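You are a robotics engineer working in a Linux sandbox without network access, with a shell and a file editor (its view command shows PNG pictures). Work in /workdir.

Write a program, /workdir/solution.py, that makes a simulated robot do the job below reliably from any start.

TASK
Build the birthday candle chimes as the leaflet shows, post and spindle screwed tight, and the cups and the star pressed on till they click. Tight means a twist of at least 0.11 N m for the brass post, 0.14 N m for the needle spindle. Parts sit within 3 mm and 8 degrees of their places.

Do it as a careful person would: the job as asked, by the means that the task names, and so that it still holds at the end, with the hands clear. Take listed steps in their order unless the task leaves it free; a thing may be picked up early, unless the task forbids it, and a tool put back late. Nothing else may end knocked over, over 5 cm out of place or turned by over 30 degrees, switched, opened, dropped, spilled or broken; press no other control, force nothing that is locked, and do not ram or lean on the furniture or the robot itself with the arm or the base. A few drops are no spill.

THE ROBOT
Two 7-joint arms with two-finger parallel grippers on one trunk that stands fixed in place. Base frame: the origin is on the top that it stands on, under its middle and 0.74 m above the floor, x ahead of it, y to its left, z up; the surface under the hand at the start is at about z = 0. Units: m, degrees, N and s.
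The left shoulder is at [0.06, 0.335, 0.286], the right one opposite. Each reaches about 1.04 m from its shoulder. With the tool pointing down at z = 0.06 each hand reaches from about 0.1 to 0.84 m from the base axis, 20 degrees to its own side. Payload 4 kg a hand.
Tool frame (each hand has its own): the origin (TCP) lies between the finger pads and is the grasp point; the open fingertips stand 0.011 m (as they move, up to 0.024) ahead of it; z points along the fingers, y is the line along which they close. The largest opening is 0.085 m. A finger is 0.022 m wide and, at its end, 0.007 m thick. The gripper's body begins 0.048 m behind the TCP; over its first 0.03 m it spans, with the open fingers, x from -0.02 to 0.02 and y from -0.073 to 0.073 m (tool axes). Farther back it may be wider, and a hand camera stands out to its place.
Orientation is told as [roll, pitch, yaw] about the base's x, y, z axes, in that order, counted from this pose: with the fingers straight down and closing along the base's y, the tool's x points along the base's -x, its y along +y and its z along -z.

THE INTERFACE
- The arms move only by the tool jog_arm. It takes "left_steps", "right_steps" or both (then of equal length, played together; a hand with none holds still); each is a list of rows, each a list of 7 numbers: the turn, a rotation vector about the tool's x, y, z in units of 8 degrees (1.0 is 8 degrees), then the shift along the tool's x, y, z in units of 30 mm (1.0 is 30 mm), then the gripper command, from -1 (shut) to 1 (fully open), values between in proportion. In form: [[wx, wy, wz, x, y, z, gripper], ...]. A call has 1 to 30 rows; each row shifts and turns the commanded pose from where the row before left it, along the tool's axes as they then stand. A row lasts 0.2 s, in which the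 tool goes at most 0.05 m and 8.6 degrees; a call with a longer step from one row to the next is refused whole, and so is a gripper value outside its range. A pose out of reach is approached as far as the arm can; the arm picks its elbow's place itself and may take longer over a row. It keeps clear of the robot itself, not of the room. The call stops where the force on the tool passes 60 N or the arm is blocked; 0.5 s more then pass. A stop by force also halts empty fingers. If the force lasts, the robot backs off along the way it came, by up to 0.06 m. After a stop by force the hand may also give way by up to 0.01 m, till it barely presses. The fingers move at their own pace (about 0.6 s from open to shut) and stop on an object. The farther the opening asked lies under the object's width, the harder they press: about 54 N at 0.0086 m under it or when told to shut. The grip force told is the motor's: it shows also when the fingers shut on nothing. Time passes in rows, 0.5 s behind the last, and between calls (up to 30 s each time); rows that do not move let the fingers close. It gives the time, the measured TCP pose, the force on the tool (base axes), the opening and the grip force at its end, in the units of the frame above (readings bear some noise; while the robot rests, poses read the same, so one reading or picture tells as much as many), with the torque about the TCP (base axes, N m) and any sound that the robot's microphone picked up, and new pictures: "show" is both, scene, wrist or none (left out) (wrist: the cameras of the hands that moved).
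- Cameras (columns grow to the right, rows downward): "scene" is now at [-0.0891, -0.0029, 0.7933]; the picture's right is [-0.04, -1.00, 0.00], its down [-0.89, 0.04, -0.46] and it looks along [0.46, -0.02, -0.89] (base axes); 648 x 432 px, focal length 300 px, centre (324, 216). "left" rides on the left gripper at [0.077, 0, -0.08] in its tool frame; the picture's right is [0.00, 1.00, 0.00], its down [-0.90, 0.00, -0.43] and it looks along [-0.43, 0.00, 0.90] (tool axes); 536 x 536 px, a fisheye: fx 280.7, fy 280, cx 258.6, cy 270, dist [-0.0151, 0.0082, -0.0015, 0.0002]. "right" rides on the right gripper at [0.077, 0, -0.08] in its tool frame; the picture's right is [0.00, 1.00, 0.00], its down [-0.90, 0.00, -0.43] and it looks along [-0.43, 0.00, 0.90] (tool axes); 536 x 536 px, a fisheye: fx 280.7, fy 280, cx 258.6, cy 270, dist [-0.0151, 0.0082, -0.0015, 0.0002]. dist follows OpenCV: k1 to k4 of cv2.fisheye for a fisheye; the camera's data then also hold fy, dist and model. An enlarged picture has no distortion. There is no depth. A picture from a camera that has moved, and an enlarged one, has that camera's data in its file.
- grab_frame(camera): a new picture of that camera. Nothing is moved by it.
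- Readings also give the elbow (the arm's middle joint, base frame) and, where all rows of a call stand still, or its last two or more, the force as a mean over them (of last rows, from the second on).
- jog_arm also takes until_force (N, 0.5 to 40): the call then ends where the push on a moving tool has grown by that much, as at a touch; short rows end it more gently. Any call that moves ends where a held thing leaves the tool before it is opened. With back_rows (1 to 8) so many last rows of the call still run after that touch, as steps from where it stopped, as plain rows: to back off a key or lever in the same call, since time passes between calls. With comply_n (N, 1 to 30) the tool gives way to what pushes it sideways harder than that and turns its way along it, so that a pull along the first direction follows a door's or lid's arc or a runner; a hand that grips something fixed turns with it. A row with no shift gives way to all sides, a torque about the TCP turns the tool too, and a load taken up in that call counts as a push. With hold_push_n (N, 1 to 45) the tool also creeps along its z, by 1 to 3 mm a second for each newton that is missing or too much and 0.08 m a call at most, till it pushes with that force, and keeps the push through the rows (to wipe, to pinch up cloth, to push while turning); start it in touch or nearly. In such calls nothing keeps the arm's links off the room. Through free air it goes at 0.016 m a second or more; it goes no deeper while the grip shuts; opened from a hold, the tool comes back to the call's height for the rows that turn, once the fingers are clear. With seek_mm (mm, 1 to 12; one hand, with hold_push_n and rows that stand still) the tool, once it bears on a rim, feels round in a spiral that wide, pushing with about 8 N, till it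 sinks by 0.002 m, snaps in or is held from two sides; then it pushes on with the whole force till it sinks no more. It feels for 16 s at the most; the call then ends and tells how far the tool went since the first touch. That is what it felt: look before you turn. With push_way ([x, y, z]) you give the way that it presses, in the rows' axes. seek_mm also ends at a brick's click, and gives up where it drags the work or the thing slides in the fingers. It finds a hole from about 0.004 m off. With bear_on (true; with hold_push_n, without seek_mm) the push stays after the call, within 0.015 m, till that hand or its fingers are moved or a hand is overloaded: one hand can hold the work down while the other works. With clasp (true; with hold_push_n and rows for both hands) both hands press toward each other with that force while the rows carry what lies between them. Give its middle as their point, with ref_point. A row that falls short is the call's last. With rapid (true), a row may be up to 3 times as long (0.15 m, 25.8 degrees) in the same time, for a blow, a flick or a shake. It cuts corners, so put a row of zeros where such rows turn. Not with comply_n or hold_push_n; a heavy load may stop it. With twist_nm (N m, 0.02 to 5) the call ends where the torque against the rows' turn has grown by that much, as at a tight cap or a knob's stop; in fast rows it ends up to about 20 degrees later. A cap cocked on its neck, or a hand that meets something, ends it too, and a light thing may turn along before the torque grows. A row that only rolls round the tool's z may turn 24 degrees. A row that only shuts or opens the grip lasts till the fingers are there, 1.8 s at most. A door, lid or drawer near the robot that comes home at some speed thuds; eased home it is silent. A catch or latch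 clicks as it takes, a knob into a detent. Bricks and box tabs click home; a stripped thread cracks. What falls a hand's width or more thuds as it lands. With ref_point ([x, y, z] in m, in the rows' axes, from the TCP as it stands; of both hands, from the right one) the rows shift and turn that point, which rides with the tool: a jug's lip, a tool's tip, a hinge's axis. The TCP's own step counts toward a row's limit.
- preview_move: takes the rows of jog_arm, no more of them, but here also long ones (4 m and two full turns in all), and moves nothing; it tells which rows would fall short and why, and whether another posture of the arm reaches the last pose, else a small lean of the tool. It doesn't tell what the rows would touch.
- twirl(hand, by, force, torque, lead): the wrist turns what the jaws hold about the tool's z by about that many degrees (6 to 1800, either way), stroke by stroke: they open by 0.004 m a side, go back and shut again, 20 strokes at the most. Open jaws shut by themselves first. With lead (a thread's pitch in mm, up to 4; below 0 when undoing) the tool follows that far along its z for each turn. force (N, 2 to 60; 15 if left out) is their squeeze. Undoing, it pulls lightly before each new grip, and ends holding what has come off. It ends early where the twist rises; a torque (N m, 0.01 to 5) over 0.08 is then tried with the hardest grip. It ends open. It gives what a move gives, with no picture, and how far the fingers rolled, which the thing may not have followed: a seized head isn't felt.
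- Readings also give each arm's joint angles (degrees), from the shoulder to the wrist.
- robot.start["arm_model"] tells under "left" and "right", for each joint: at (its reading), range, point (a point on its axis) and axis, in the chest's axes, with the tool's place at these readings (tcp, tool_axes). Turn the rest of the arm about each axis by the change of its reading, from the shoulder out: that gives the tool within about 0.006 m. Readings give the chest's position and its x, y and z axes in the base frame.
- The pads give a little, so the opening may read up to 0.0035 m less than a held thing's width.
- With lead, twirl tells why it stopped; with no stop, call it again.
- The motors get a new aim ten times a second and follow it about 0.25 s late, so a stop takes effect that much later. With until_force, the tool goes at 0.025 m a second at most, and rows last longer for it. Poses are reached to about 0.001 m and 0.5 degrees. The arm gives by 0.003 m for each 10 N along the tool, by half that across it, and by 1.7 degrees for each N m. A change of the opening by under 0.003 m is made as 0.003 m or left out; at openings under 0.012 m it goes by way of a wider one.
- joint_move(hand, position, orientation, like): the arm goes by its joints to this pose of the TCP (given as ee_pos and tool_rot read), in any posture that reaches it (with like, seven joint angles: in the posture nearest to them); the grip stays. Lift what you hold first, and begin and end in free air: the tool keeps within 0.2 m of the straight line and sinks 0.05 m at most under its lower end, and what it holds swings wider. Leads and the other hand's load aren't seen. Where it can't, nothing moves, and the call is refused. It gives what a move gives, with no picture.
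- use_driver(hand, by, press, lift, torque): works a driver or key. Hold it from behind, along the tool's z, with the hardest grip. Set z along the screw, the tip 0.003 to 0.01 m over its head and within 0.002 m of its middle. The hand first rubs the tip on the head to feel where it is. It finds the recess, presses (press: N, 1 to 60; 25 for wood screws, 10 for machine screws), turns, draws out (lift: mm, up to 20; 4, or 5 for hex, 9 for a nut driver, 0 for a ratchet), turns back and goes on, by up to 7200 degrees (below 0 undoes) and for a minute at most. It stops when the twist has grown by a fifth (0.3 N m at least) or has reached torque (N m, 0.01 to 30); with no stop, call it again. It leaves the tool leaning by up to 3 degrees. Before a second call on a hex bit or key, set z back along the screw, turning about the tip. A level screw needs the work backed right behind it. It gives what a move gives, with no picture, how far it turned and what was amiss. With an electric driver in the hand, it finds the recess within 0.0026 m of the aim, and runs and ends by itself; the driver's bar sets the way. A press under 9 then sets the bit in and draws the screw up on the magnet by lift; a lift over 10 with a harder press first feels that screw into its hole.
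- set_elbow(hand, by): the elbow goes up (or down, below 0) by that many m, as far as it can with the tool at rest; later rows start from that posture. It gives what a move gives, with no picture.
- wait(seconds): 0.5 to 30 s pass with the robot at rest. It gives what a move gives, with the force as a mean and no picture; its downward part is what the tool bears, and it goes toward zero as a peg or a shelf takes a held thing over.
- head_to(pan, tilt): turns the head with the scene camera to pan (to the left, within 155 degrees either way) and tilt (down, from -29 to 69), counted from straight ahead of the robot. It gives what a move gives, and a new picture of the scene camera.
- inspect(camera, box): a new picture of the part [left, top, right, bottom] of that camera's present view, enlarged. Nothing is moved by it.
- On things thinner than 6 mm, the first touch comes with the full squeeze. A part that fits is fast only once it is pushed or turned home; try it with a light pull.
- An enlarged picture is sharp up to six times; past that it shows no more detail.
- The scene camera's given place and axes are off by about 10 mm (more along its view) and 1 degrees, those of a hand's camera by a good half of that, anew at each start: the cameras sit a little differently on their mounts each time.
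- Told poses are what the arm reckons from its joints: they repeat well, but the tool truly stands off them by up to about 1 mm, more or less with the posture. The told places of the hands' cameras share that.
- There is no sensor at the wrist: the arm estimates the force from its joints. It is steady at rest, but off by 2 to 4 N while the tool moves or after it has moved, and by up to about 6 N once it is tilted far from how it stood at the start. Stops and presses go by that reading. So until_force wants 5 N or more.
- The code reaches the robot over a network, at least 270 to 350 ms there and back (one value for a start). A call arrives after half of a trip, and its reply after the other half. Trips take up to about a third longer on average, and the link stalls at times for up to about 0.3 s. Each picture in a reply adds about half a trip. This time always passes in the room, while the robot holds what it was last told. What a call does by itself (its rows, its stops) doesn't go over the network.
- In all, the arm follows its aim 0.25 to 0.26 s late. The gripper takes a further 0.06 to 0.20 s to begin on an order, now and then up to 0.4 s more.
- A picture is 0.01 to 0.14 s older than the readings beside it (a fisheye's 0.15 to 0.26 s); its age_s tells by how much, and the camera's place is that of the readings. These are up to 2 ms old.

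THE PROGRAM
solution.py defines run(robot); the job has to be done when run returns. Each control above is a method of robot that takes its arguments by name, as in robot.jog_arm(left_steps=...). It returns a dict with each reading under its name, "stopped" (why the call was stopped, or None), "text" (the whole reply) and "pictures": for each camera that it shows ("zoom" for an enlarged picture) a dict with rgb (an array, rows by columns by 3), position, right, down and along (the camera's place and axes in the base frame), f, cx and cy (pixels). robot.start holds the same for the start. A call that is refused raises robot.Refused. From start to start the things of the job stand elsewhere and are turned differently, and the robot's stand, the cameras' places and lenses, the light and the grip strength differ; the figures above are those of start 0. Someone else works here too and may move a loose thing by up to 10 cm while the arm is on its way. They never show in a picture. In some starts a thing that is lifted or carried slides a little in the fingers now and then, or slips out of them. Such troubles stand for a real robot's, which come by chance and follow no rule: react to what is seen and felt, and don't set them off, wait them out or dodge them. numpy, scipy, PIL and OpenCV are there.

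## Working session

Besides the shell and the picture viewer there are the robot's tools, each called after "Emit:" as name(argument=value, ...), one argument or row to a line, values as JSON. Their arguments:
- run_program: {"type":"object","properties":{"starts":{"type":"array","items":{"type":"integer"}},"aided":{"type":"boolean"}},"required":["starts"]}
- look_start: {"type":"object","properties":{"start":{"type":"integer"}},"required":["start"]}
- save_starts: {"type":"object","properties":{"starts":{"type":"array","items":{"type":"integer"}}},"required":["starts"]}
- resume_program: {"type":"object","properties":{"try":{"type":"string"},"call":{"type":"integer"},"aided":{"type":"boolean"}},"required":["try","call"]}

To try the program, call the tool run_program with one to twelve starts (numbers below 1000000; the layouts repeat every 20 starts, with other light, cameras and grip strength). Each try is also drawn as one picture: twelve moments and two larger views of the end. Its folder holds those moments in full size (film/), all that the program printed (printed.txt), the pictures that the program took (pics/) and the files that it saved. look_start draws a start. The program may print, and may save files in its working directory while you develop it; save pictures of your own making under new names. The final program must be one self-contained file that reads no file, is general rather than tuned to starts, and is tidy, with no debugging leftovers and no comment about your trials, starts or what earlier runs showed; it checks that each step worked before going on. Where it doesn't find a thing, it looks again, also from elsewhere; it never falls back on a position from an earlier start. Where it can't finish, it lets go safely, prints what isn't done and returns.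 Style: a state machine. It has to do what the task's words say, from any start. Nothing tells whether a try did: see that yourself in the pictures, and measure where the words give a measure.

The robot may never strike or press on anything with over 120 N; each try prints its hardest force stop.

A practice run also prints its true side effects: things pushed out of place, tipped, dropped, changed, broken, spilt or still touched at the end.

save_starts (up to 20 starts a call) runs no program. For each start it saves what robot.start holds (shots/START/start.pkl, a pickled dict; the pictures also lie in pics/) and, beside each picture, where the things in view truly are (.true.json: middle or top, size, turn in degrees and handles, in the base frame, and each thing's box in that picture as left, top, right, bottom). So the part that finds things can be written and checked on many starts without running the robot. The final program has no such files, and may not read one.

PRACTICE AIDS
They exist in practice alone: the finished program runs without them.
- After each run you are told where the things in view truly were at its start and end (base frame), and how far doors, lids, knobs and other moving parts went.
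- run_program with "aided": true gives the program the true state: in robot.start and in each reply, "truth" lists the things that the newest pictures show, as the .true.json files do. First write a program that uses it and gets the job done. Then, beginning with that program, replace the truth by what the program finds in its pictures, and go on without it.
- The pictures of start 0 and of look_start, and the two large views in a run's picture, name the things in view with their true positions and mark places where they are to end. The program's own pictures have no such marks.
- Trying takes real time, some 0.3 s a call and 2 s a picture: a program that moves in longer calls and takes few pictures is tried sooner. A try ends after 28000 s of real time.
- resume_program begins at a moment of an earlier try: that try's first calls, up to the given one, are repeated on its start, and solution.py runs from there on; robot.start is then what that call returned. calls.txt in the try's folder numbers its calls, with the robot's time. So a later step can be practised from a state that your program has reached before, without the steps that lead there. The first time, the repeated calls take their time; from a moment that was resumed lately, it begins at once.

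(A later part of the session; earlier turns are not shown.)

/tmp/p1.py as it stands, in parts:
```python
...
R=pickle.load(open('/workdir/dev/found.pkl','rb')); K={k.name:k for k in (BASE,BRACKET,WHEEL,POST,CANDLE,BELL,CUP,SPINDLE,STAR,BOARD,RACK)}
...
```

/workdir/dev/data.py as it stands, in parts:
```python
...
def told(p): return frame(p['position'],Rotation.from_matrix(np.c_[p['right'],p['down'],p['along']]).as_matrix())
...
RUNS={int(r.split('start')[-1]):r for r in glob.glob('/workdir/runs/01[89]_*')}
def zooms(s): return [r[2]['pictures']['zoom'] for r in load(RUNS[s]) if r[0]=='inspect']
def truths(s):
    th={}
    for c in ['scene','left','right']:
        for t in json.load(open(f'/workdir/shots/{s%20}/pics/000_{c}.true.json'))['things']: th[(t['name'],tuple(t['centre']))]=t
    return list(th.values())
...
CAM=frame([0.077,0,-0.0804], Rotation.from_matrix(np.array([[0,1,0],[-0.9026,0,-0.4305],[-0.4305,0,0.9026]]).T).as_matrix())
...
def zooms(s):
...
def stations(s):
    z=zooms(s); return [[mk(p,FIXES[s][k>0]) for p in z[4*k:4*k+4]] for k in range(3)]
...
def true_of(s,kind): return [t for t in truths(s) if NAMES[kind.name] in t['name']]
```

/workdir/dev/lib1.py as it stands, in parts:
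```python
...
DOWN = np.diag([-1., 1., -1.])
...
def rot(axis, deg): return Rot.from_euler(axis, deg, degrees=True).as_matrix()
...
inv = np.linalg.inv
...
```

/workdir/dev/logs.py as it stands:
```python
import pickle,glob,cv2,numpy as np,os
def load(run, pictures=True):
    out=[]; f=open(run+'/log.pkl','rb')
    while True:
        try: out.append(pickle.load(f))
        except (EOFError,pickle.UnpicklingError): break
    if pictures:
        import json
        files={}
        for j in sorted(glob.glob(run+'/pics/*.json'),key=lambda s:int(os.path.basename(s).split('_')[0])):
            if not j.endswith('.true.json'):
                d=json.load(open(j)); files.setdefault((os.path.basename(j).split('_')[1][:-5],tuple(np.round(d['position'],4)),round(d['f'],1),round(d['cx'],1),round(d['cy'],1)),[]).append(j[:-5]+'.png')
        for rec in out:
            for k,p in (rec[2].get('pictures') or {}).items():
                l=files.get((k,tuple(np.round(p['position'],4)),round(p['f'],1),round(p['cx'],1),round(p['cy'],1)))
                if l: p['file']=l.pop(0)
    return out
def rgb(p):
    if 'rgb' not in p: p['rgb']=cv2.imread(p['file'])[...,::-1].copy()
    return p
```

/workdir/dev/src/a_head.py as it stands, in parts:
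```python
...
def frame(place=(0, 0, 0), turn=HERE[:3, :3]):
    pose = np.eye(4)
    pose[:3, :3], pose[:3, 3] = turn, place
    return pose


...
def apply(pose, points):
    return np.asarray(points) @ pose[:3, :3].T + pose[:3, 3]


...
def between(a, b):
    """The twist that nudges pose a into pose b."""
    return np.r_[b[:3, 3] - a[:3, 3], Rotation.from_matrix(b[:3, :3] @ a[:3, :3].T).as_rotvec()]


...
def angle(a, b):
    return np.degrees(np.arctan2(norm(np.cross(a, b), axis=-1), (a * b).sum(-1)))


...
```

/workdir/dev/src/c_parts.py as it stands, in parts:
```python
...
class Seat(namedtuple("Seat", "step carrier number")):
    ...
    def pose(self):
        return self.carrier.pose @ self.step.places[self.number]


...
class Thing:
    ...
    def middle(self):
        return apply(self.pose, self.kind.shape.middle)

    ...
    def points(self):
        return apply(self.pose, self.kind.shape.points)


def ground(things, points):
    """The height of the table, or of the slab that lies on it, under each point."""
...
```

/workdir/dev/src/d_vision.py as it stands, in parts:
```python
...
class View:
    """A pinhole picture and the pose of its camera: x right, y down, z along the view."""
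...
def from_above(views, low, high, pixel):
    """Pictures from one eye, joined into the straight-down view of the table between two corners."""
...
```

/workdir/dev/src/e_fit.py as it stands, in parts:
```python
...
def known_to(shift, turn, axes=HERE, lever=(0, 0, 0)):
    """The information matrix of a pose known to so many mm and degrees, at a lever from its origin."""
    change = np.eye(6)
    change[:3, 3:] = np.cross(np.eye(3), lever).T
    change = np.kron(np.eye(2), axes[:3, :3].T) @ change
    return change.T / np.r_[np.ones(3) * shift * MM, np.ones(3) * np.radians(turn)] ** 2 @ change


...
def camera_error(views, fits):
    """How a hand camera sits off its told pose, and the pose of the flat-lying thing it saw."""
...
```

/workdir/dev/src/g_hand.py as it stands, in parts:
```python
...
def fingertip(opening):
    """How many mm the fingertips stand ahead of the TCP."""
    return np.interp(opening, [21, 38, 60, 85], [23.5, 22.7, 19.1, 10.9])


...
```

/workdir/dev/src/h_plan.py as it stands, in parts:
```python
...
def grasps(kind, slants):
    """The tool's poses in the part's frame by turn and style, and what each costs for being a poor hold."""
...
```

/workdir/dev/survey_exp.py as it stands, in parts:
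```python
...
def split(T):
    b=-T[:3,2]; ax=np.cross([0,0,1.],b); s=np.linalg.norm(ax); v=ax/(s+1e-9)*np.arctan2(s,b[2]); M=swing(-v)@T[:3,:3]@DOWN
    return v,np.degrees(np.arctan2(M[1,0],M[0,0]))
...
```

```bash
cd /workdir && export OMP_NUM_THREADS=1 && cat > /tmp/p3.py <<'E'
exec(open('/tmp/p1.py').read().split('def work')[0])
tools,costs=grasps(STAR,SLANTS)
sl=np.round(angle(tools[0,:,:3,2],-Z))
for r in np.flatnonzero(np.isfinite(costs).any(1)):
    print('turn',TURNS[r])
    for k in np.flatnonzero(np.isfinite(costs[r])):
        if sl[k]>=45 and TURNS[r]==90:
            m=apply(inv(tools[r,k]),[0,0,0.0116])/MM
            print('  slant',sl[k],'across %.0f depth %.1f cost %.2f'%(m[0],fingertip(23.6)-m[2],costs[r,k]))
for s in sorted(R):
    T=[Thing(K[n],p.copy()) for n,p in R[s][0]]; st=[t for t in T if t.kind is STAR][0]
    rest=[t for t in T if t.kind in SLABS]
    tr=true_of(s,STAR)[0]
    print(s,st.middle,'tilt %.0f roll %.0f'%(angle(st.pose[:3,2],Z),np.degrees(np.arcsin(st.pose[2,0]))),'true',tr['centre'],tr['tilt'],'low %.1f'%((st.points[:,2]-ground(rest,st.points)).min()*1e3),'ground',ground(rest,st.middle[None]),'slabgap %.0f'%(min(norm(t.points[:,None,:2][::5]-st.points[::5,:2],axis=-1).min() for t in rest)*1e3))
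E
python3 /tmp/p3.py
```

```text
turn 90
  slant 45.0 across -0 depth 2.0 cost 2.68
  slant 45.0 across 0 depth 3.0 cost 2.18
  slant 45.0 across -0 depth 4.5 cost 1.69
  slant 45.0 across 0 depth 6.0 cost 1.68
  slant 45.0 across 0 depth 8.0 cost 1.68
  slant 45.0 across 0 depth 12.0 cost 1.68
  slant 45.0 across 4 depth 2.0 cost 1.11
  slant 45.0 across 4 depth 3.0 cost 0.61
  slant 45.0 across 4 depth 4.5 cost 0.13
  slant 45.0 across 4 depth 6.0 cost 0.11
  slant 45.0 across 4 depth 8.0 cost 0.11
  slant 45.0 across 4 depth 12.0 cost 0.11
  slant 45.0 across 7 depth 2.0 cost 1.34
  slant 45.0 across 7 depth 3.0 cost 0.87
  slant 45.0 across 7 depth 4.5 cost 0.46
  slant 45.0 across 7 depth 6.0 cost 0.44
  slant 45.0 across 7 depth 8.0 cost 0.44
  slant 45.0 across 7 depth 12.0 cost 0.44
  slant 45.0 across 9 depth 2.0 cost 1.77
  slant 45.0 across 9 depth 3.0 cost 1.59
  slant 45.0 across 9 depth 4.5 cost 1.56
  slant 45.0 across 9 depth 6.0 cost 1.56
  slant 45.0 across 9 depth 8.0 cost 1.56
  slant 45.0 across 9 depth 12.0 cost 1.56
  slant 60.0 across -0 depth 2.0 cost 1.00
  slant 60.0 across -0 depth 3.0 cost 0.50
  slant 60.0 across -0 depth 4.5 cost 0.00
  slant 60.0 across 0 depth 6.0 cost 0.00
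  slant 60.0 across 0 depth 8.0 cost 0.00
  slant 60.0 across -0 depth 12.0 cost 0.00
  slant 60.0 across 4 depth 2.0 cost 1.11
  slant 60.0 across 4 depth 3.0 cost 0.61
  slant 60.0 across 4 depth 4.5 cost 0.11
  slant 60.0 across 4 depth 6.0 cost 0.11
  slant 60.0 across 4 depth 8.0 cost 0.11
  slant 60.0 across 4 depth 12.0 cost 0.11
  slant 60.0 across 7 depth 2.0 cost 1.34
  slant 60.0 across 7 depth 3.0 cost 0.87
  slant 60.0 across 7 depth 4.5 cost 0.47
  slant 60.0 across 7 depth 6.0 cost 0.47
  slant 60.0 across 7 depth 8.0 cost 0.47
  slant 60.0 across 7 depth 12.0 cost 0.47
  slant 60.0 across 9 depth 2.0 cost 1.76
  slant 60.0 across 9 depth 3.0 cost 1.59
  slant 60.0 across 9 depth 4.5 cost 1.56
  slant 60.0 across 9 depth 6.0 cost 1.56
  slant 60.0 across 9 depth 8.0 cost 1.56
  slant 60.0 across 9 depth 12.0 cost 1.56
  slant 75.0 across 0 depth 2.0 cost 1.00
  slant 75.0 across 0 depth 3.0 cost 0.50
  slant 75.0 across -0 depth 4.5 cost 0.00
  slant 75.0 across 0 depth 6.0 cost 0.00
  slant 75.0 across -0 depth 8.0 cost 0.00
  slant 75.0 across -0 depth 12.0 cost 0.00
  slant 75.0 across -4 depth 2.0 cost 1.25
  slant 75.0 across -4 depth 3.0 cost 0.75
  slant 75.0 across -4 depth 4.5 cost 0.25
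  slant 75.0 across -4 depth 6.0 cost 0.25
  slant 75.0 across -4 depth 8.0 cost 0.25
  slant 75.0 across -4 depth 12.0 cost 0.25
  slant 75.0 across 4 depth 2.0 cost 1.11
  slant 75.0 across 4 depth 3.0 cost 0.61
  slant 75.0 across 4 depth 4.5 cost 0.11
  slant 75.0 across 4 depth 6.0 cost 0.11
  slant 75.0 across 4 depth 8.0 cost 0.11
  slant 75.0 across 4 depth 12.0 cost 0.11
  slant 75.0 across 7 depth 2.0 cost 1.34
  slant 75.0 across 7 depth 3.0 cost 0.86
  slant 75.0 across 7 depth 4.5 cost 0.48
  slant 75.0 across 7 depth 6.0 cost 0.48
  slant 75.0 across 7 depth 8.0 cost 0.48
  slant 75.0 across 7 depth 12.0 cost 0.48
  slant 75.0 across 9 depth 2.0 cost 1.74
  slant 75.0 across 9 depth 3.0 cost 1.58
  slant 75.0 across 9 depth 4.5 cost 1.56
  slant 75.0 across 9 depth 6.0 cost 1.56
  slant 75.0 across 9 depth 8.0 cost 1.56
  slant 75.0 across 9 depth 12.0 cost 1.56
  slant 90.0 across 0 depth 2.0 cost 1.00
  slant 90.0 across 0 depth 3.0 cost 0.50
  slant 90.0 across 0 depth 4.5 cost 0.00
  slant 90.0 across 0 depth 6.0 cost 0.00
  slant 90.0 across 0 depth 8.0 cost 0.00
  slant 90.0 across 0 depth 12.0 cost 0.00
  slant 90.0 across -4 depth 2.0 cost 1.11
  slant 90.0 across -4 depth 3.0 cost 0.61
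  slant 90.0 across -4 depth 4.5 cost 0.11
  slant 90.0 across -4 depth 6.0 cost 0.11
  slant 90.0 across -4 depth 8.0 cost 0.11
  slant 90.0 across -4 depth 12.0 cost 0.11
  slant 90.0 across 4 depth 2.0 cost 1.11
  slant 90.0 across 4 depth 3.0 cost 0.61
  slant 90.0 across 4 depth 4.5 cost 0.11
  slant 90.0 across 4 depth 6.0 cost 0.11
  slant 90.0 across 4 depth 8.0 cost 0.11
  slant 90.0 across 4 depth 12.0 cost 0.11
  slant 90.0 across -7 depth 2.0 cost 2.16
  slant 90.0 across -7 depth 3.0 cost 1.66
  slant 90.0 across -7 depth 4.5 cost 1.30
  slant 90.0 across -7 depth 6.0 cost 1.30
  slant 90.0 across -7 depth 8.0 cost 1.30
  slant 90.0 across -7 depth 12.0 cost 1.30
  slant 90.0 across 7 depth 2.0 cost 1.34
  slant 90.0 across 7 depth 3.0 cost 0.84
  slant 90.0 across 7 depth 4.5 cost 0.49
  slant 90.0 across 7 depth 6.0 cost 0.49
  slant 90.0 across 7 depth 8.0 cost 0.49
  slant 90.0 across 7 depth 12.0 cost 0.49
  slant 90.0 across 9 depth 2.0 cost 1.71
  slant 90.0 across 9 depth 3.0 cost 1.57
  slant 90.0 across 9 depth 4.5 cost 1.56
  slant 90.0 across 9 depth 6.0 cost 1.56
  slant 90.0 across 9 depth 8.0 cost 1.56
  slant 90.0 across 9 depth 12.0 cost 1.56
turn 270
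1 [ 0.209 -0.277  0.006] tilt 97 roll -0 true [0.209, -0.277, 0.006] 97 low 0.0 ground [0.] slabgap 2
2 [ 0.445 -0.068  0.008] tilt 90 roll -16 true [0.444, -0.068, 0.006] 97 low 0.0 ground [0.] slabgap 120
3 [ 0.156 -0.296  0.006] tilt 97 roll -5 true [0.157, -0.297, 0.006] 97 low -0.0 ground [0.] slabgap 40
4 [ 0.394 -0.105  0.021] tilt 84 roll -11 true [0.394, -0.106, 0.018] 97 low 0.0 ground [0.012] slabgap 1
5 [ 0.19  -0.319  0.018] tilt 96 roll -5 true [0.19, -0.318, 0.018] 97 low -0.0 ground [0.012] slabgap 1
6 [ 0.206 -0.07   0.006] tilt 97 roll 0 true [0.206, -0.068, 0.006] 97 low -0.0 ground [0.] slabgap 47
7 [ 0.451 -0.272  0.018] tilt 97 roll 0 true [0.451, -0.273, 0.018] 97 low -0.0 ground [0.012] slabgap 1
8 [ 0.439 -0.006  0.006] tilt 97 roll 0 true [0.439, -0.006, 0.006] 97 low -0.0 ground [0.] slabgap 74
9 [ 0.411 -0.05   0.006] tilt 97 roll -0 true [0.411, -0.05, 0.006] 97 low 0.0 ground [0.] slabgap 29
10 [ 0.199 -0.532  0.006] tilt 96 roll 7 true [0.199, -0.532, 0.006] 97 low -0.0 ground [0.] slabgap 19
11 [0.474 0.026 0.006] tilt 97 roll 0 true [0.473, 0.024, 0.006] 97 low -0.0 ground [0.] slabgap 82
12 [ 0.187 -0.434  0.006] tilt 97 roll -0 true [0.187, -0.434, 0.006] 97 low -0.0 ground [0.] slabgap 35
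13 [ 0.288 -0.223  0.018] tilt 97 roll 0 true [0.288, -0.224, 0.018] 97 low -0.0 ground [0.012] slabgap 1
14 [ 0.503 -0.265  0.006] tilt 96 roll -5 true [0.503, -0.266, 0.006] 97 low -0.0 ground [0.] slabgap 2
15 [ 0.268 -0.398  0.015] tilt 100 roll -11 true [0.268, -0.399, 0.011] 111 low -0.1 ground [0.] slabgap 0
16 [ 0.207 -0.339  0.009] tilt 85 roll 22 true [0.208, -0.34, 0.009] 85 low -0.0 ground [0.] slabgap 3
17 [ 0.207 -0.328  0.01 ] tilt 83 roll -24 true [0.209, -0.327, 0.01] 83 low -0.0 ground [0.] slabgap 2
18 [ 0.141 -0.216  0.012] tilt 112 roll 16 true [0.142, -0.218, 0.012] 113 low -0.0 ground [0.] slabgap 0
```

```bash
cd /workdir && export OMP_NUM_THREADS=1 && cat dev/mont.py && cat > /tmp/v1.py <<'E'
exec(open('/tmp/p1.py').read().split('def work')[0])
ims=[]
for s in sorted(R):
    T=[Thing(K[n],p.copy()) for n,p in R[s][0]]; st=[t for t in T if t.kind is STAR][0]
    S=stations(s); k=1 if st.middle[1]>-0.21 else 2
    v=from_above(S[k],st.middle[:2]-0.09,st.middle[:2]+0.09,0.0006)
    im=v.rgb[...,::-1].copy(); cv2.putText(im,str(s),(5,25),0,0.8,(0,0,255),2); ims.append(cv2.resize(im,(300,300)))
cv2.imwrite('/tmp/stars.png',np.vstack([np.hstack(ims[i:i+6]) for i in range(0,18,6)]))
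E
python3 /tmp/v1.py
```

```text
import cv2, numpy as np, sys
def mont(files, out, cols=3, size=500, flip=False, label=True):
    ims=[]
    for f in files:
        im=cv2.imread(f) if isinstance(f,str) else f
        if flip: im=im[::-1,::-1]
        s=size/max(im.shape[:2]); im=cv2.resize(im,None,fx=s,fy=s,interpolation=cv2.INTER_AREA if s<1 else cv2.INTER_CUBIC)
        c=np.zeros((size,size,3),np.uint8); c[:min(size,im.shape[0]),:min(size,im.shape[1])]=im[:size,:size]
        if label and isinstance(f,str): cv2.putText(c,f.split('/')[-1][:-4],(4,16),0,0.5,(255,255,255),1)
        ims.append(c)
    while len(ims)%cols: ims.append(np.zeros((size,size,3),np.uint8))
    cv2.imwrite(out,np.vstack([np.hstack(ims[i:i+cols]) for i in range(0,len(ims),cols)]))
if __name__=='__main__':
    mont(sys.argv[4:],sys.argv[1],int(sys.argv[2]),abs(int(sys.argv[3])),int(sys.argv[3])<0)
```

View /tmp/stars.png

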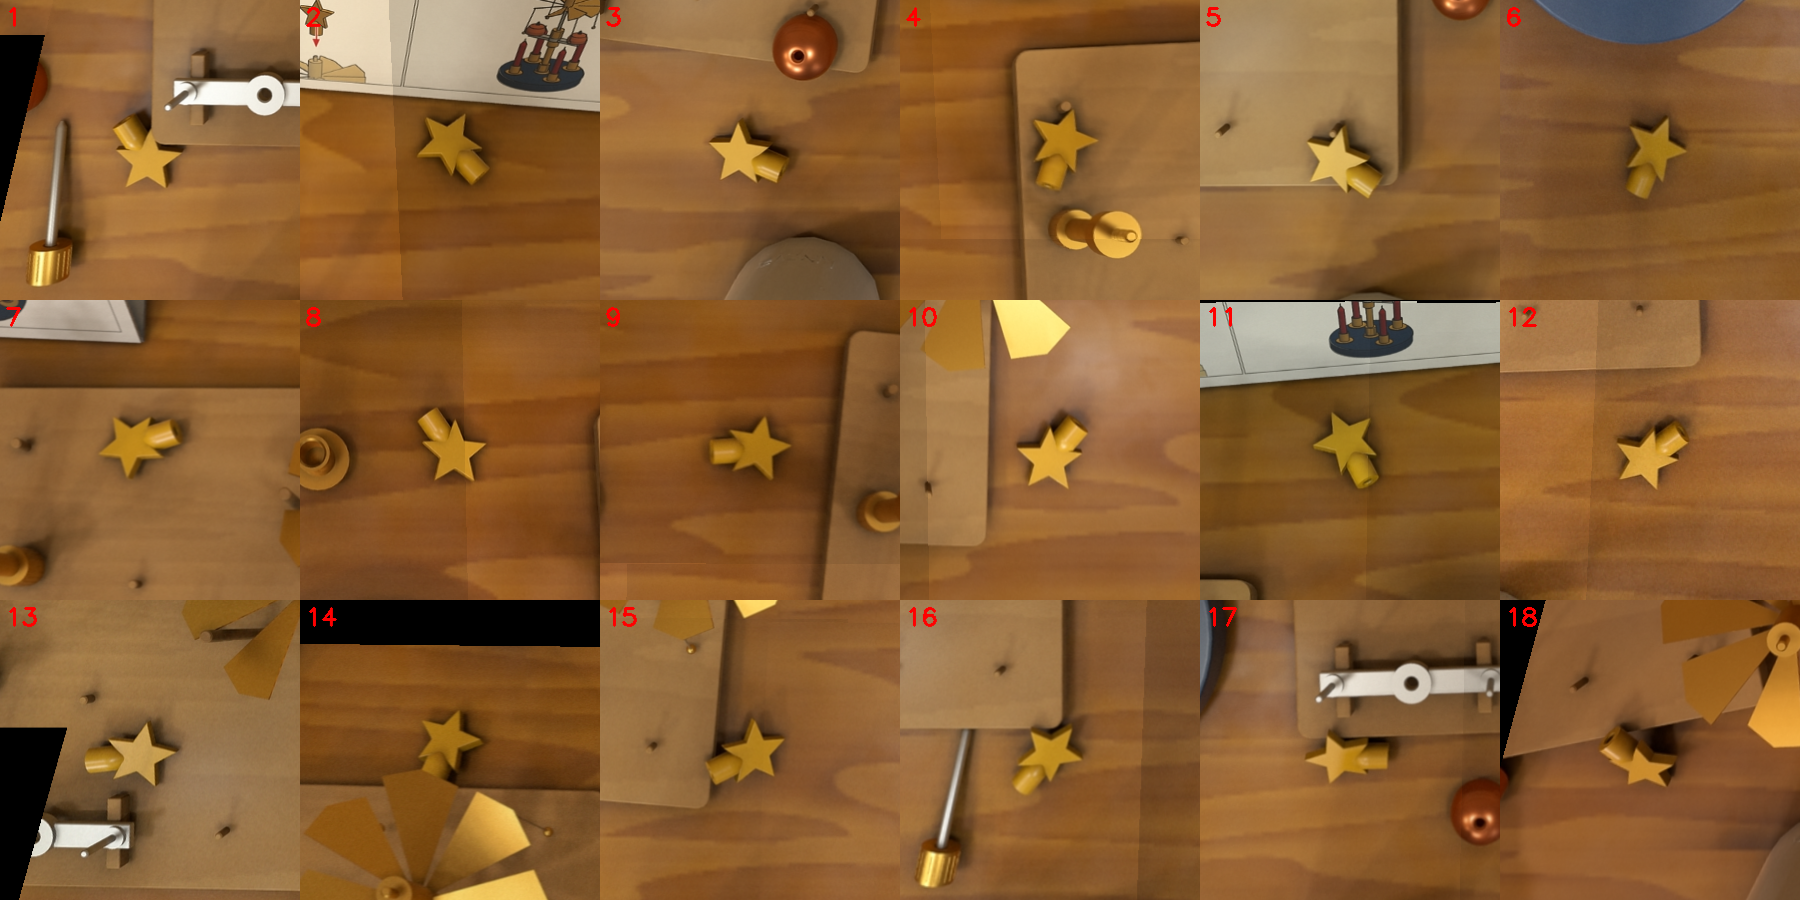

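```bash
cd /workdir && grep -l camera_error /tmp/*.py dev/*.py; for f in $(grep -l "fixes.pkl','wb'" /tmp/*.py); do echo == $f; cat $f; done; grep -n "def lookpose" -A8 dev/lib0.py; python3 - <<'E'
import sys; sys.path.insert(0,'dev')
from logs import load
L=load('runs/019_start7',False)
for r in L[:14]:
    print(r[0],{k:(v if k not in('left_steps','right_steps') else len(v)) for k,v in r[1].items()},list(r[2].keys())[:30] if r[0] in('jog_arm',) else '', r[2].get('time'))
print([ (k,type(v)) for k,v in L[0][2].items()])
print(L[0][2]['pictures']['left'])
for r in L:
    if r[0]=='inspect': print(r[2]['pictures'],r[2]['text']); break
for r in L:
    if r[0]=='jog_arm': print(r[2]['text']); break
E
```

```text
/tmp/c1.py
/tmp/c3.py
/tmp/r0.py
== /tmp/c1.py
exec(open('/workdir/dev/data.py').read())
import time
out={}
for s in sorted(RUNS):
    z=zooms(s); tb=[t for t in truths(s) if 'base' in t['name']][0]; T=frame([*tb['centre'][:2],0],rot('z',tb['yaw']))
    if len(z)!=21: print(s,len(z)); 
    out[s]=[]
    for h,pp in (('L',z[13:17]),('R',z[17:21])):
        t0=time.time()
        V=[mk(p) for p in pp]; F=[fit(BASE.shape,T,known_to(10,1),[v],16*MM) for v in V]
        e,B=camera_error(V,F)
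        V=[mk(p,e) for p in pp]; F=[fit(BASE.shape,B,known_to(5,1),[v],3*MM) for v in V]
        e2,B=camera_error(V,F); e=e@e2; out[s].append(e)
        k=np.array([1e3]*3+[57.3]*3)
        print(s,h,np.round([f.score for f in F],2),np.round(between(HERE,e)*k,2),np.round((between(T,B)*k)[[0,1,5]],1),'res',np.round(np.abs([between(B,f.pose)*k for f in F]).max(0),1),round(time.time()-t0,1))
pickle.dump(out,open('/workdir/dev/fixes.pkl','wb'))
38:def lookpose(P, dist, rpy, up=0.):
39-    R = rpy2R(rpy)
40-    a = Rot.from_euler('y', up, degrees=True).apply(CAMA)
41-    return np.array(P) - R@(CAMP + a*dist), R
42-def zoom(x, h, P, size, name):
43-    pic = x.last['pictures'][h]
44-    u,v = proj(pic,P); d = np.linalg.norm(np.array(P)-pic['position']); s = max(45, size/d*281/2)
45-    z = x.r.inspect(camera=h, box=[int(u-s),int(v-s),int(u+s),int(v+s)])
46-    save(name, z['pictures']['zoom'])
start {}  0.0
preview_move {'left_steps': 7}  None
jog_arm {'left_steps': 25} ['stopped', 'text', 'time', 'left_ee_pos', 'left_tool_rot', 'left_contact_force', 'left_ft_torque', 'left_width', 'left_finger_force', 'left_joint angles', 'left_elbow', 'right_ee_pos', 'right_tool_rot', 'right_contact_force', 'right_ft_torque', 'right_width', 'right_finger_force', 'right_joint angles', 'right_elbow', "left joints allow a turn about the tool's z of", 'chest position', 'chest axes', 'head pan, tilt', 'truth', 'pictures'] 6.1
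inspect {'camera': 'left', 'box': [240, 166, 411, 337]}  None
inspect {'camera': 'left', 'box': [103, 166, 275, 337]}  None
inspect {'camera': 'left', 'box': [264, 43, 411, 190]}  None
inspect {'camera': 'left', 'box': [104, 43, 252, 190]}  None
preview_move {'right_steps': 7}  None
jog_arm {'right_steps': 25} ['stopped', 'text', 'time', 'left_ee_pos', 'left_tool_rot', 'left_contact_force', 'left_ft_torque', 'left_width', 'left_finger_force', 'left_joint angles', 'left_elbow', 'right_ee_pos', 'right_tool_rot', 'right_contact_force', 'right_ft_torque', 'right_width', 'right_finger_force', 'right_joint angles', 'right_elbow', "right joints allow a turn about the tool's z of", 'chest position', 'chest axes', 'head pan, tilt', 'truth', 'pictures'] 14.5
inspect {'camera': 'right', 'box': [241, 166, 412, 337]}  None
inspect {'camera': 'right', 'box': [105, 167, 275, 337]}  None
inspect {'camera': 'right', 'box': [264, 43, 410, 190]}  None
inspect {'camera': 'right', 'box': [105, 44, 252, 190]}  None
preview_move {'right_steps': 7}  None
[('stopped', <class 'NoneType'>), ('text', <class 'str'>), ('time', <class 'float'>), ('left_ee_pos', <class 'list'>), ('left_tool_rot', <class 'list'>), ('left_contact_force', <class 'list'>), ('left_ft_torque', <class 'list'>), ('left_width', <class 'float'>), ('left_finger_force', <class 'float'>), ('left_joint angles', <class 'list'>), ('left_elbow', <class 'list'>), ('right_ee_pos', <class 'list'>), ('right_tool_rot', <class 'list'>), ('right_contact_force', <class 'list'>), ('right_ft_torque', <class 'list'>), ('right_width', <class 'float'>), ('right_finger_force', <class 'float'>), ('right_joint angles', <class 'list'>), ('right_elbow', <class 'list'>), ('chest position', <class 'list'>), ('chest axes', <class 'list'>), ('head pan, tilt',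 <class 'list'>), ('truth', <class 'list'>), ('pictures', <class 'dict'>), ('arm_model', <class 'dict'>)]
{'position': array([0.3479, 0.1759, 0.4297]), 'right': array([ 5.0e-04,  1.0e+00, -3.1e-03]), 'down': array([9.028e-01, 9.000e-04, 4.301e-01]), 'along': array([ 0.4301, -0.003 , -0.9028]), 'f': 280.7, 'cx': 258.6, 'cy': 270.0, 'fy': 280.0, 'dist': array([-0.0151,  0.0082, -0.0015,  0.0002]), 'model': 'fisheye', 'age_s': 0.253}
{'zoom': {'position': array([0.3601, 0.4189, 0.41  ]), 'right': array([ 0.0012, -1.    ,  0.0052]), 'down': array([-0.9029,  0.0011,  0.4298]), 'along': array([-0.4298, -0.0051, -0.9029]), 'f': 752.0, 'cx': 52.8, 'cy': 330.0, 'age_s': 0.231}} 2.68 times; it has an f, cx and cy of its own
time: 6.1
left_ee_pos: [0.2827, 0.4201, 0.3297]
left_tool_rot: [0.2, 0.0, -179.9]
left_contact_force: [0.3, -1.0, -0.4]
left_ft_torque: [0.36, 0.04, 0.03]
left_width: 0.0851
left_finger_force: 0.0
left_joint angles: [-20.9, -9.2, 1.4, 110.6, 0.0, 78.7, 22.1]
left_elbow: [-0.0049, 0.311, 0.701]
right_ee_pos: [0.4861, -0.2437, 0.2554]
right_tool_rot: [0.0, 0.0, -0.1]
right_contact_force: [-0.5, 0.1, -0.1]
right_ft_torque: [-0.03, -0.1, 0.04]
right_width: 0.0851
right_finger_force: 0.0
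right_joint angles: [-28.9, 34.6, -66.3, 90.5, 32.3, 76.3, 138.4]
right_elbow: [0.2599, -0.4512, 0.636]
left joints allow a turn about the tool's z of: [160.0, -200.0]
chest position: [0.0001, 0.0002, 0.2858]
chest axes: [[1.0, 0.0001, 0.0], [-0.0001, 1.0, 0.0], [0.0, 0.0, 1.0]]
head pan, tilt: [-13.6, 65.5]
```

```bash
cd /workdir && export OMP_NUM_THREADS=1 && cat > /tmp/t1.py <<'E'
exec(open('/workdir/dev/data.py').read())
k=np.array([1e3]*3+[57.3]*3)
for s in (7,12):
    for p in zooms(s):
        if 'tool' in p: print(s,np.round(between(CAM,inv(p['tool'])@told(p))*k,2),rgb(p)['rgb'].shape)
E
python3 /tmp/t1.py | head -44; cat /tmp/c3.py | head -30
```

```text
7 [ 0.4   1.62  0.11 -0.09  0.04  0.03] (536, 536, 3)
7 [ 0.6   1.72  0.21 -0.09  0.02  0.09] (536, 536, 3)
7 [ 0.6   1.72  0.21 -0.09  0.01  0.09] (536, 536, 3)
7 [ 0.6   1.72  0.21 -0.09  0.02  0.09] (536, 536, 3)
7 [-0.1  -0.73 -0.2  -0.11  0.09 -0.14] (536, 536, 3)
7 [-0.   -0.73 -0.1  -0.11  0.06 -0.15] (536, 536, 3)
7 [-0.   -0.73 -0.1  -0.11  0.07 -0.15] (536, 536, 3)
7 [-0.   -0.73 -0.1  -0.11  0.07 -0.16] (536, 536, 3)
7 [-0.24 -0.73 -0.03 -0.14  0.04 -0.07] (536, 536, 3)
7 [-0.34 -0.63 -0.03 -0.13  0.05 -0.06] (536, 536, 3)
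7 [-0.34 -0.63 -0.13 -0.14  0.06 -0.06] (536, 536, 3)
7 [-0.34 -0.63 -0.13 -0.14  0.05 -0.06] (536, 536, 3)
7 [-0.97 -1.15  0.33  0.14  0.08 -0.13] (536, 536, 3)
7 [ 1.49 -0.89  0.56  0.02  0.06  0.03] (536, 536, 3)
7 [ 1.42  0.45  0.01 -0.11  0.07  0.06] (536, 536, 3)
7 [-0.2   1.59  0.08 -0.05 -0.05  0.09] (536, 536, 3)
7 [-0.33 -0.08 -0.43 -0.03  0.11 -0.03] (536, 536, 3)
7 [-0.04 -0.67 -0.26 -0.07 -0.05 -0.01] (536, 536, 3)
7 [ 1.37  0.32 -0.46  0.12 -0.17  0.05] (536, 536, 3)
7 [ 0.12  0.52 -0.48  0.18 -0.07  0.07] (536, 536, 3)
12 [-0.66 -0.08  0.03  0.16 -0.12  0.22] (536, 536, 3)
12 [-0.56  0.02  0.13  0.14 -0.15  0.25] (536, 536, 3)
12 [-0.56  0.02  0.13  0.14 -0.14  0.25] (536, 536, 3)
12 [-0.56  0.02  0.13  0.15 -0.13  0.25] (536, 536, 3)
12 [ 0.98  0.07 -0.13  0.02 -0.11 -0.14] (536, 536, 3)
12 [ 1.08 -0.03 -0.03  0.01 -0.13 -0.17] (536, 536, 3)
12 [ 1.08 -0.03 -0.03  0.02 -0.12 -0.17] (536, 536, 3)
12 [ 1.08 -0.03 -0.03  0.02 -0.12 -0.17] (536, 536, 3)
12 [ 0.68  0.46 -0.13 -0.01 -0.15 -0.04] (536, 536, 3)
12 [ 0.68  0.36 -0.03 -0.   -0.16 -0.03] (536, 536, 3)
12 [ 0.68  0.36 -0.03 -0.   -0.16 -0.03] (536, 536, 3)
12 [ 0.68  0.36 -0.13 -0.   -0.16 -0.03] (536, 536, 3)
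12 [-0.08  1.43 -0.25  0.1   0.14 -0.08] (536, 536, 3)
12 [-0.9   0.53  0.13 -0.05 -0.09 -0.03] (536, 536, 3)
12 [-1.79 -0.28 -0.33 -0.01  0.02  0.11] (536, 536, 3)
12 [-0.61 -1.16  0.03  0.1   0.08  0.06] (536, 536, 3)
12 [ 1.24 -0.14 -0.61  0.08 -0.09  0.03] (536, 536, 3)
12 [ 0.63  1.5  -0.26  0.21  0.02  0.14] (536, 536, 3)
12 [-0.86  0.12 -0.4  -0.03 -0.01  0.12] (536, 536, 3)
12 [-1.1   0.22 -0.12  0.02  0.14  0.14] (536, 536, 3)
exec(open('/workdir/dev/data.py').read())
DOWN=np.diag([-1.,1,-1])
CAM=frame([0.077,0,-0.0804], Rotation.from_matrix(np.array([[0,1,0],[-0.9026,0,-0.4305],[-0.4305,0,0.9026]]).T).as_matrix())
k=np.array([1e3]*3+[57.3]*3)
res={0:[],1:[]}; err={0:[],1:[]}
for s in sorted(RUNS):
    last={}; z=[]
    for name,args,rep,*_ in load(RUNS[s]):
        last.update({a:b for a,b in rep.items() if a!='pictures'})
        if name=='inspect':
            h=args['camera']; p=rep['pictures']['zoom']
            if h!='scene': p['tool']=frame(last[h+'_ee_pos'],rot('xyz',last[h+'_tool_rot'])@DOWN)
            z.append(p)
    tb=[t for t in truths(s) if 'base' in t['name']][0]; T=frame([*tb['centre'][:2],0],rot('z',tb['yaw']))
    for h,pp in (('L',z[13:17]),('R',z[17:21])):
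      for m in (0,1):
        def V_(e): return [View(rgb(p)['rgb'],(p['tool']@CAM if m else told(p))@e,p['f'],(p['cx']-.5,p['cy']-.5)) for p in pp]
        V=V_(HERE); F=[fit(BASE_SHAPE,T,[v],spread(10,1),16*MM) for v in V]
        e,B=camera_error(V,F)
        V=V_(e); F=[fit(BASE_SHAPE,B,[v],spread(5,1),3*MM) for v in V]
        e2,B=camera_error(V,F)
        res[m]+=[between(B,f.pose)*k for f in F]; err[m].append(between(T,B)*k)
for m in (0,1): print(m,np.sqrt(np.mean(np.square(res[m]),0)),np.sqrt(np.mean(np.square(err[m]),0)), np.mean(np.array(res[m]).reshape(-1,4,6),0)[:,2])
```

```bash
cd /workdir && export OMP_NUM_THREADS=1 && cat > /tmp/t2.py <<'E'
exec(open('/workdir/dev/data.py').read())
k=np.array([1e3]*3+[57.3]*3)
for s in (7,12,3):
    L=load(RUNS[s],False); J=[r for r in L if r[0] in('jog_arm','inspect')]
    P=lambda r,h: frame(r[2][h+'_ee_pos'],rot('xyz',r[2][h+'_tool_rot']))@DOWN
    a=J[0]; b=J[5]; print(s,'later-first',np.round(between(HERE,inv(P(a,'left'))@P(b,'left'))*k,2),'told-first',np.round(between(HERE,inv(P(a,'left'))@told(J[4][2]['pictures']['zoom'])@inv(CAM))*k,2))
    st=L[0][2]
    for h in('left','right'): print('  start',np.round(between(CAM,inv(P(L[0],h))@told(st['pictures'][h]))*k,2))
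res={0:[],1:[]}; err={0:[],1:[]}
for s in sorted(RUNS)[:9]:
    z=zooms(s); tb=[t for t in truths(s) if 'base' in t['name']][0]; T=frame([*tb['centre'][:2],0],rot('z',tb['yaw']))
    for h,pp in (('L',z[13:17]),('R',z[17:21])):
      for m in (0,1):
        def V_(e): return [View(rgb(p)['rgb'],(p['tool']@CAM if m else told(p))@e,p['f'],(p['cx']-.5,p['cy']-.5)) for p in pp]
        V=V_(HERE); F=[fit(BASE.shape,T,known_to(10,1),[v],reach=16*MM) for v in V]
        e,B=camera_error(V,F)
        V=V_(e); F=[fit(BASE.shape,B,known_to(5,1),[v],reach=3*MM) for v in V]
        e2,B=camera_error(V,F)
        V=V_(e@e2); F=[fit(BASE.shape,B,known_to([3,3,.1],[.05,.05,2]),[v],reach=3*MM) for v in V]
        res[m]+=[between(B,f.pose)*k for f in F]; err[m].append(between(T,B)*k)
for m in (0,1): print(m,np.sqrt(np.mean(np.square(res[m]),0)),np.sqrt(np.mean(np.square(err[m]),0)))
E
python3 /tmp/t2.py
```

```text
7 later-first [-0.   0.2 -0.1 -0.  -0.   0.1] told-first [ 0.62  1.72  0.23 -0.09  0.02  0.09]
  start [-1.   -1.17 -0.2   0.08  0.03 -0.07]
  start [ 0.    0.67 -0.1   0.11 -0.02 -0.01]
12 later-first [ 0.4  0.2  0.   0.1 -0.1  0.2] told-first [-0.75 -0.53 -0.05  0.15 -0.13  0.25]
  start [ 1.14  1.3   0.04 -0.07  0.    0.04]
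  start [-0.34 -0.8  -0.43 -0.07  0.09  0.05]
3 later-first [0.1 0.  0.  0.  0.  0.1] told-first [ 0.88  1.04  0.38 -0.01 -0.01  0.01]
  start [-0.9  -0.8   0.   -0.05  0.03 -0.06]
  start [ 0.    0.7  -0.5  -0.02  0.01 -0.01]
0 [0.22  0.179 0.002 0.004 0.004 0.127] [0.814 0.905 0.    0.    0.    0.25 ]
1 [0.195 0.201 0.002 0.004 0.004 0.13 ] [0.467 0.508 0.    0.    0.    0.288]
```

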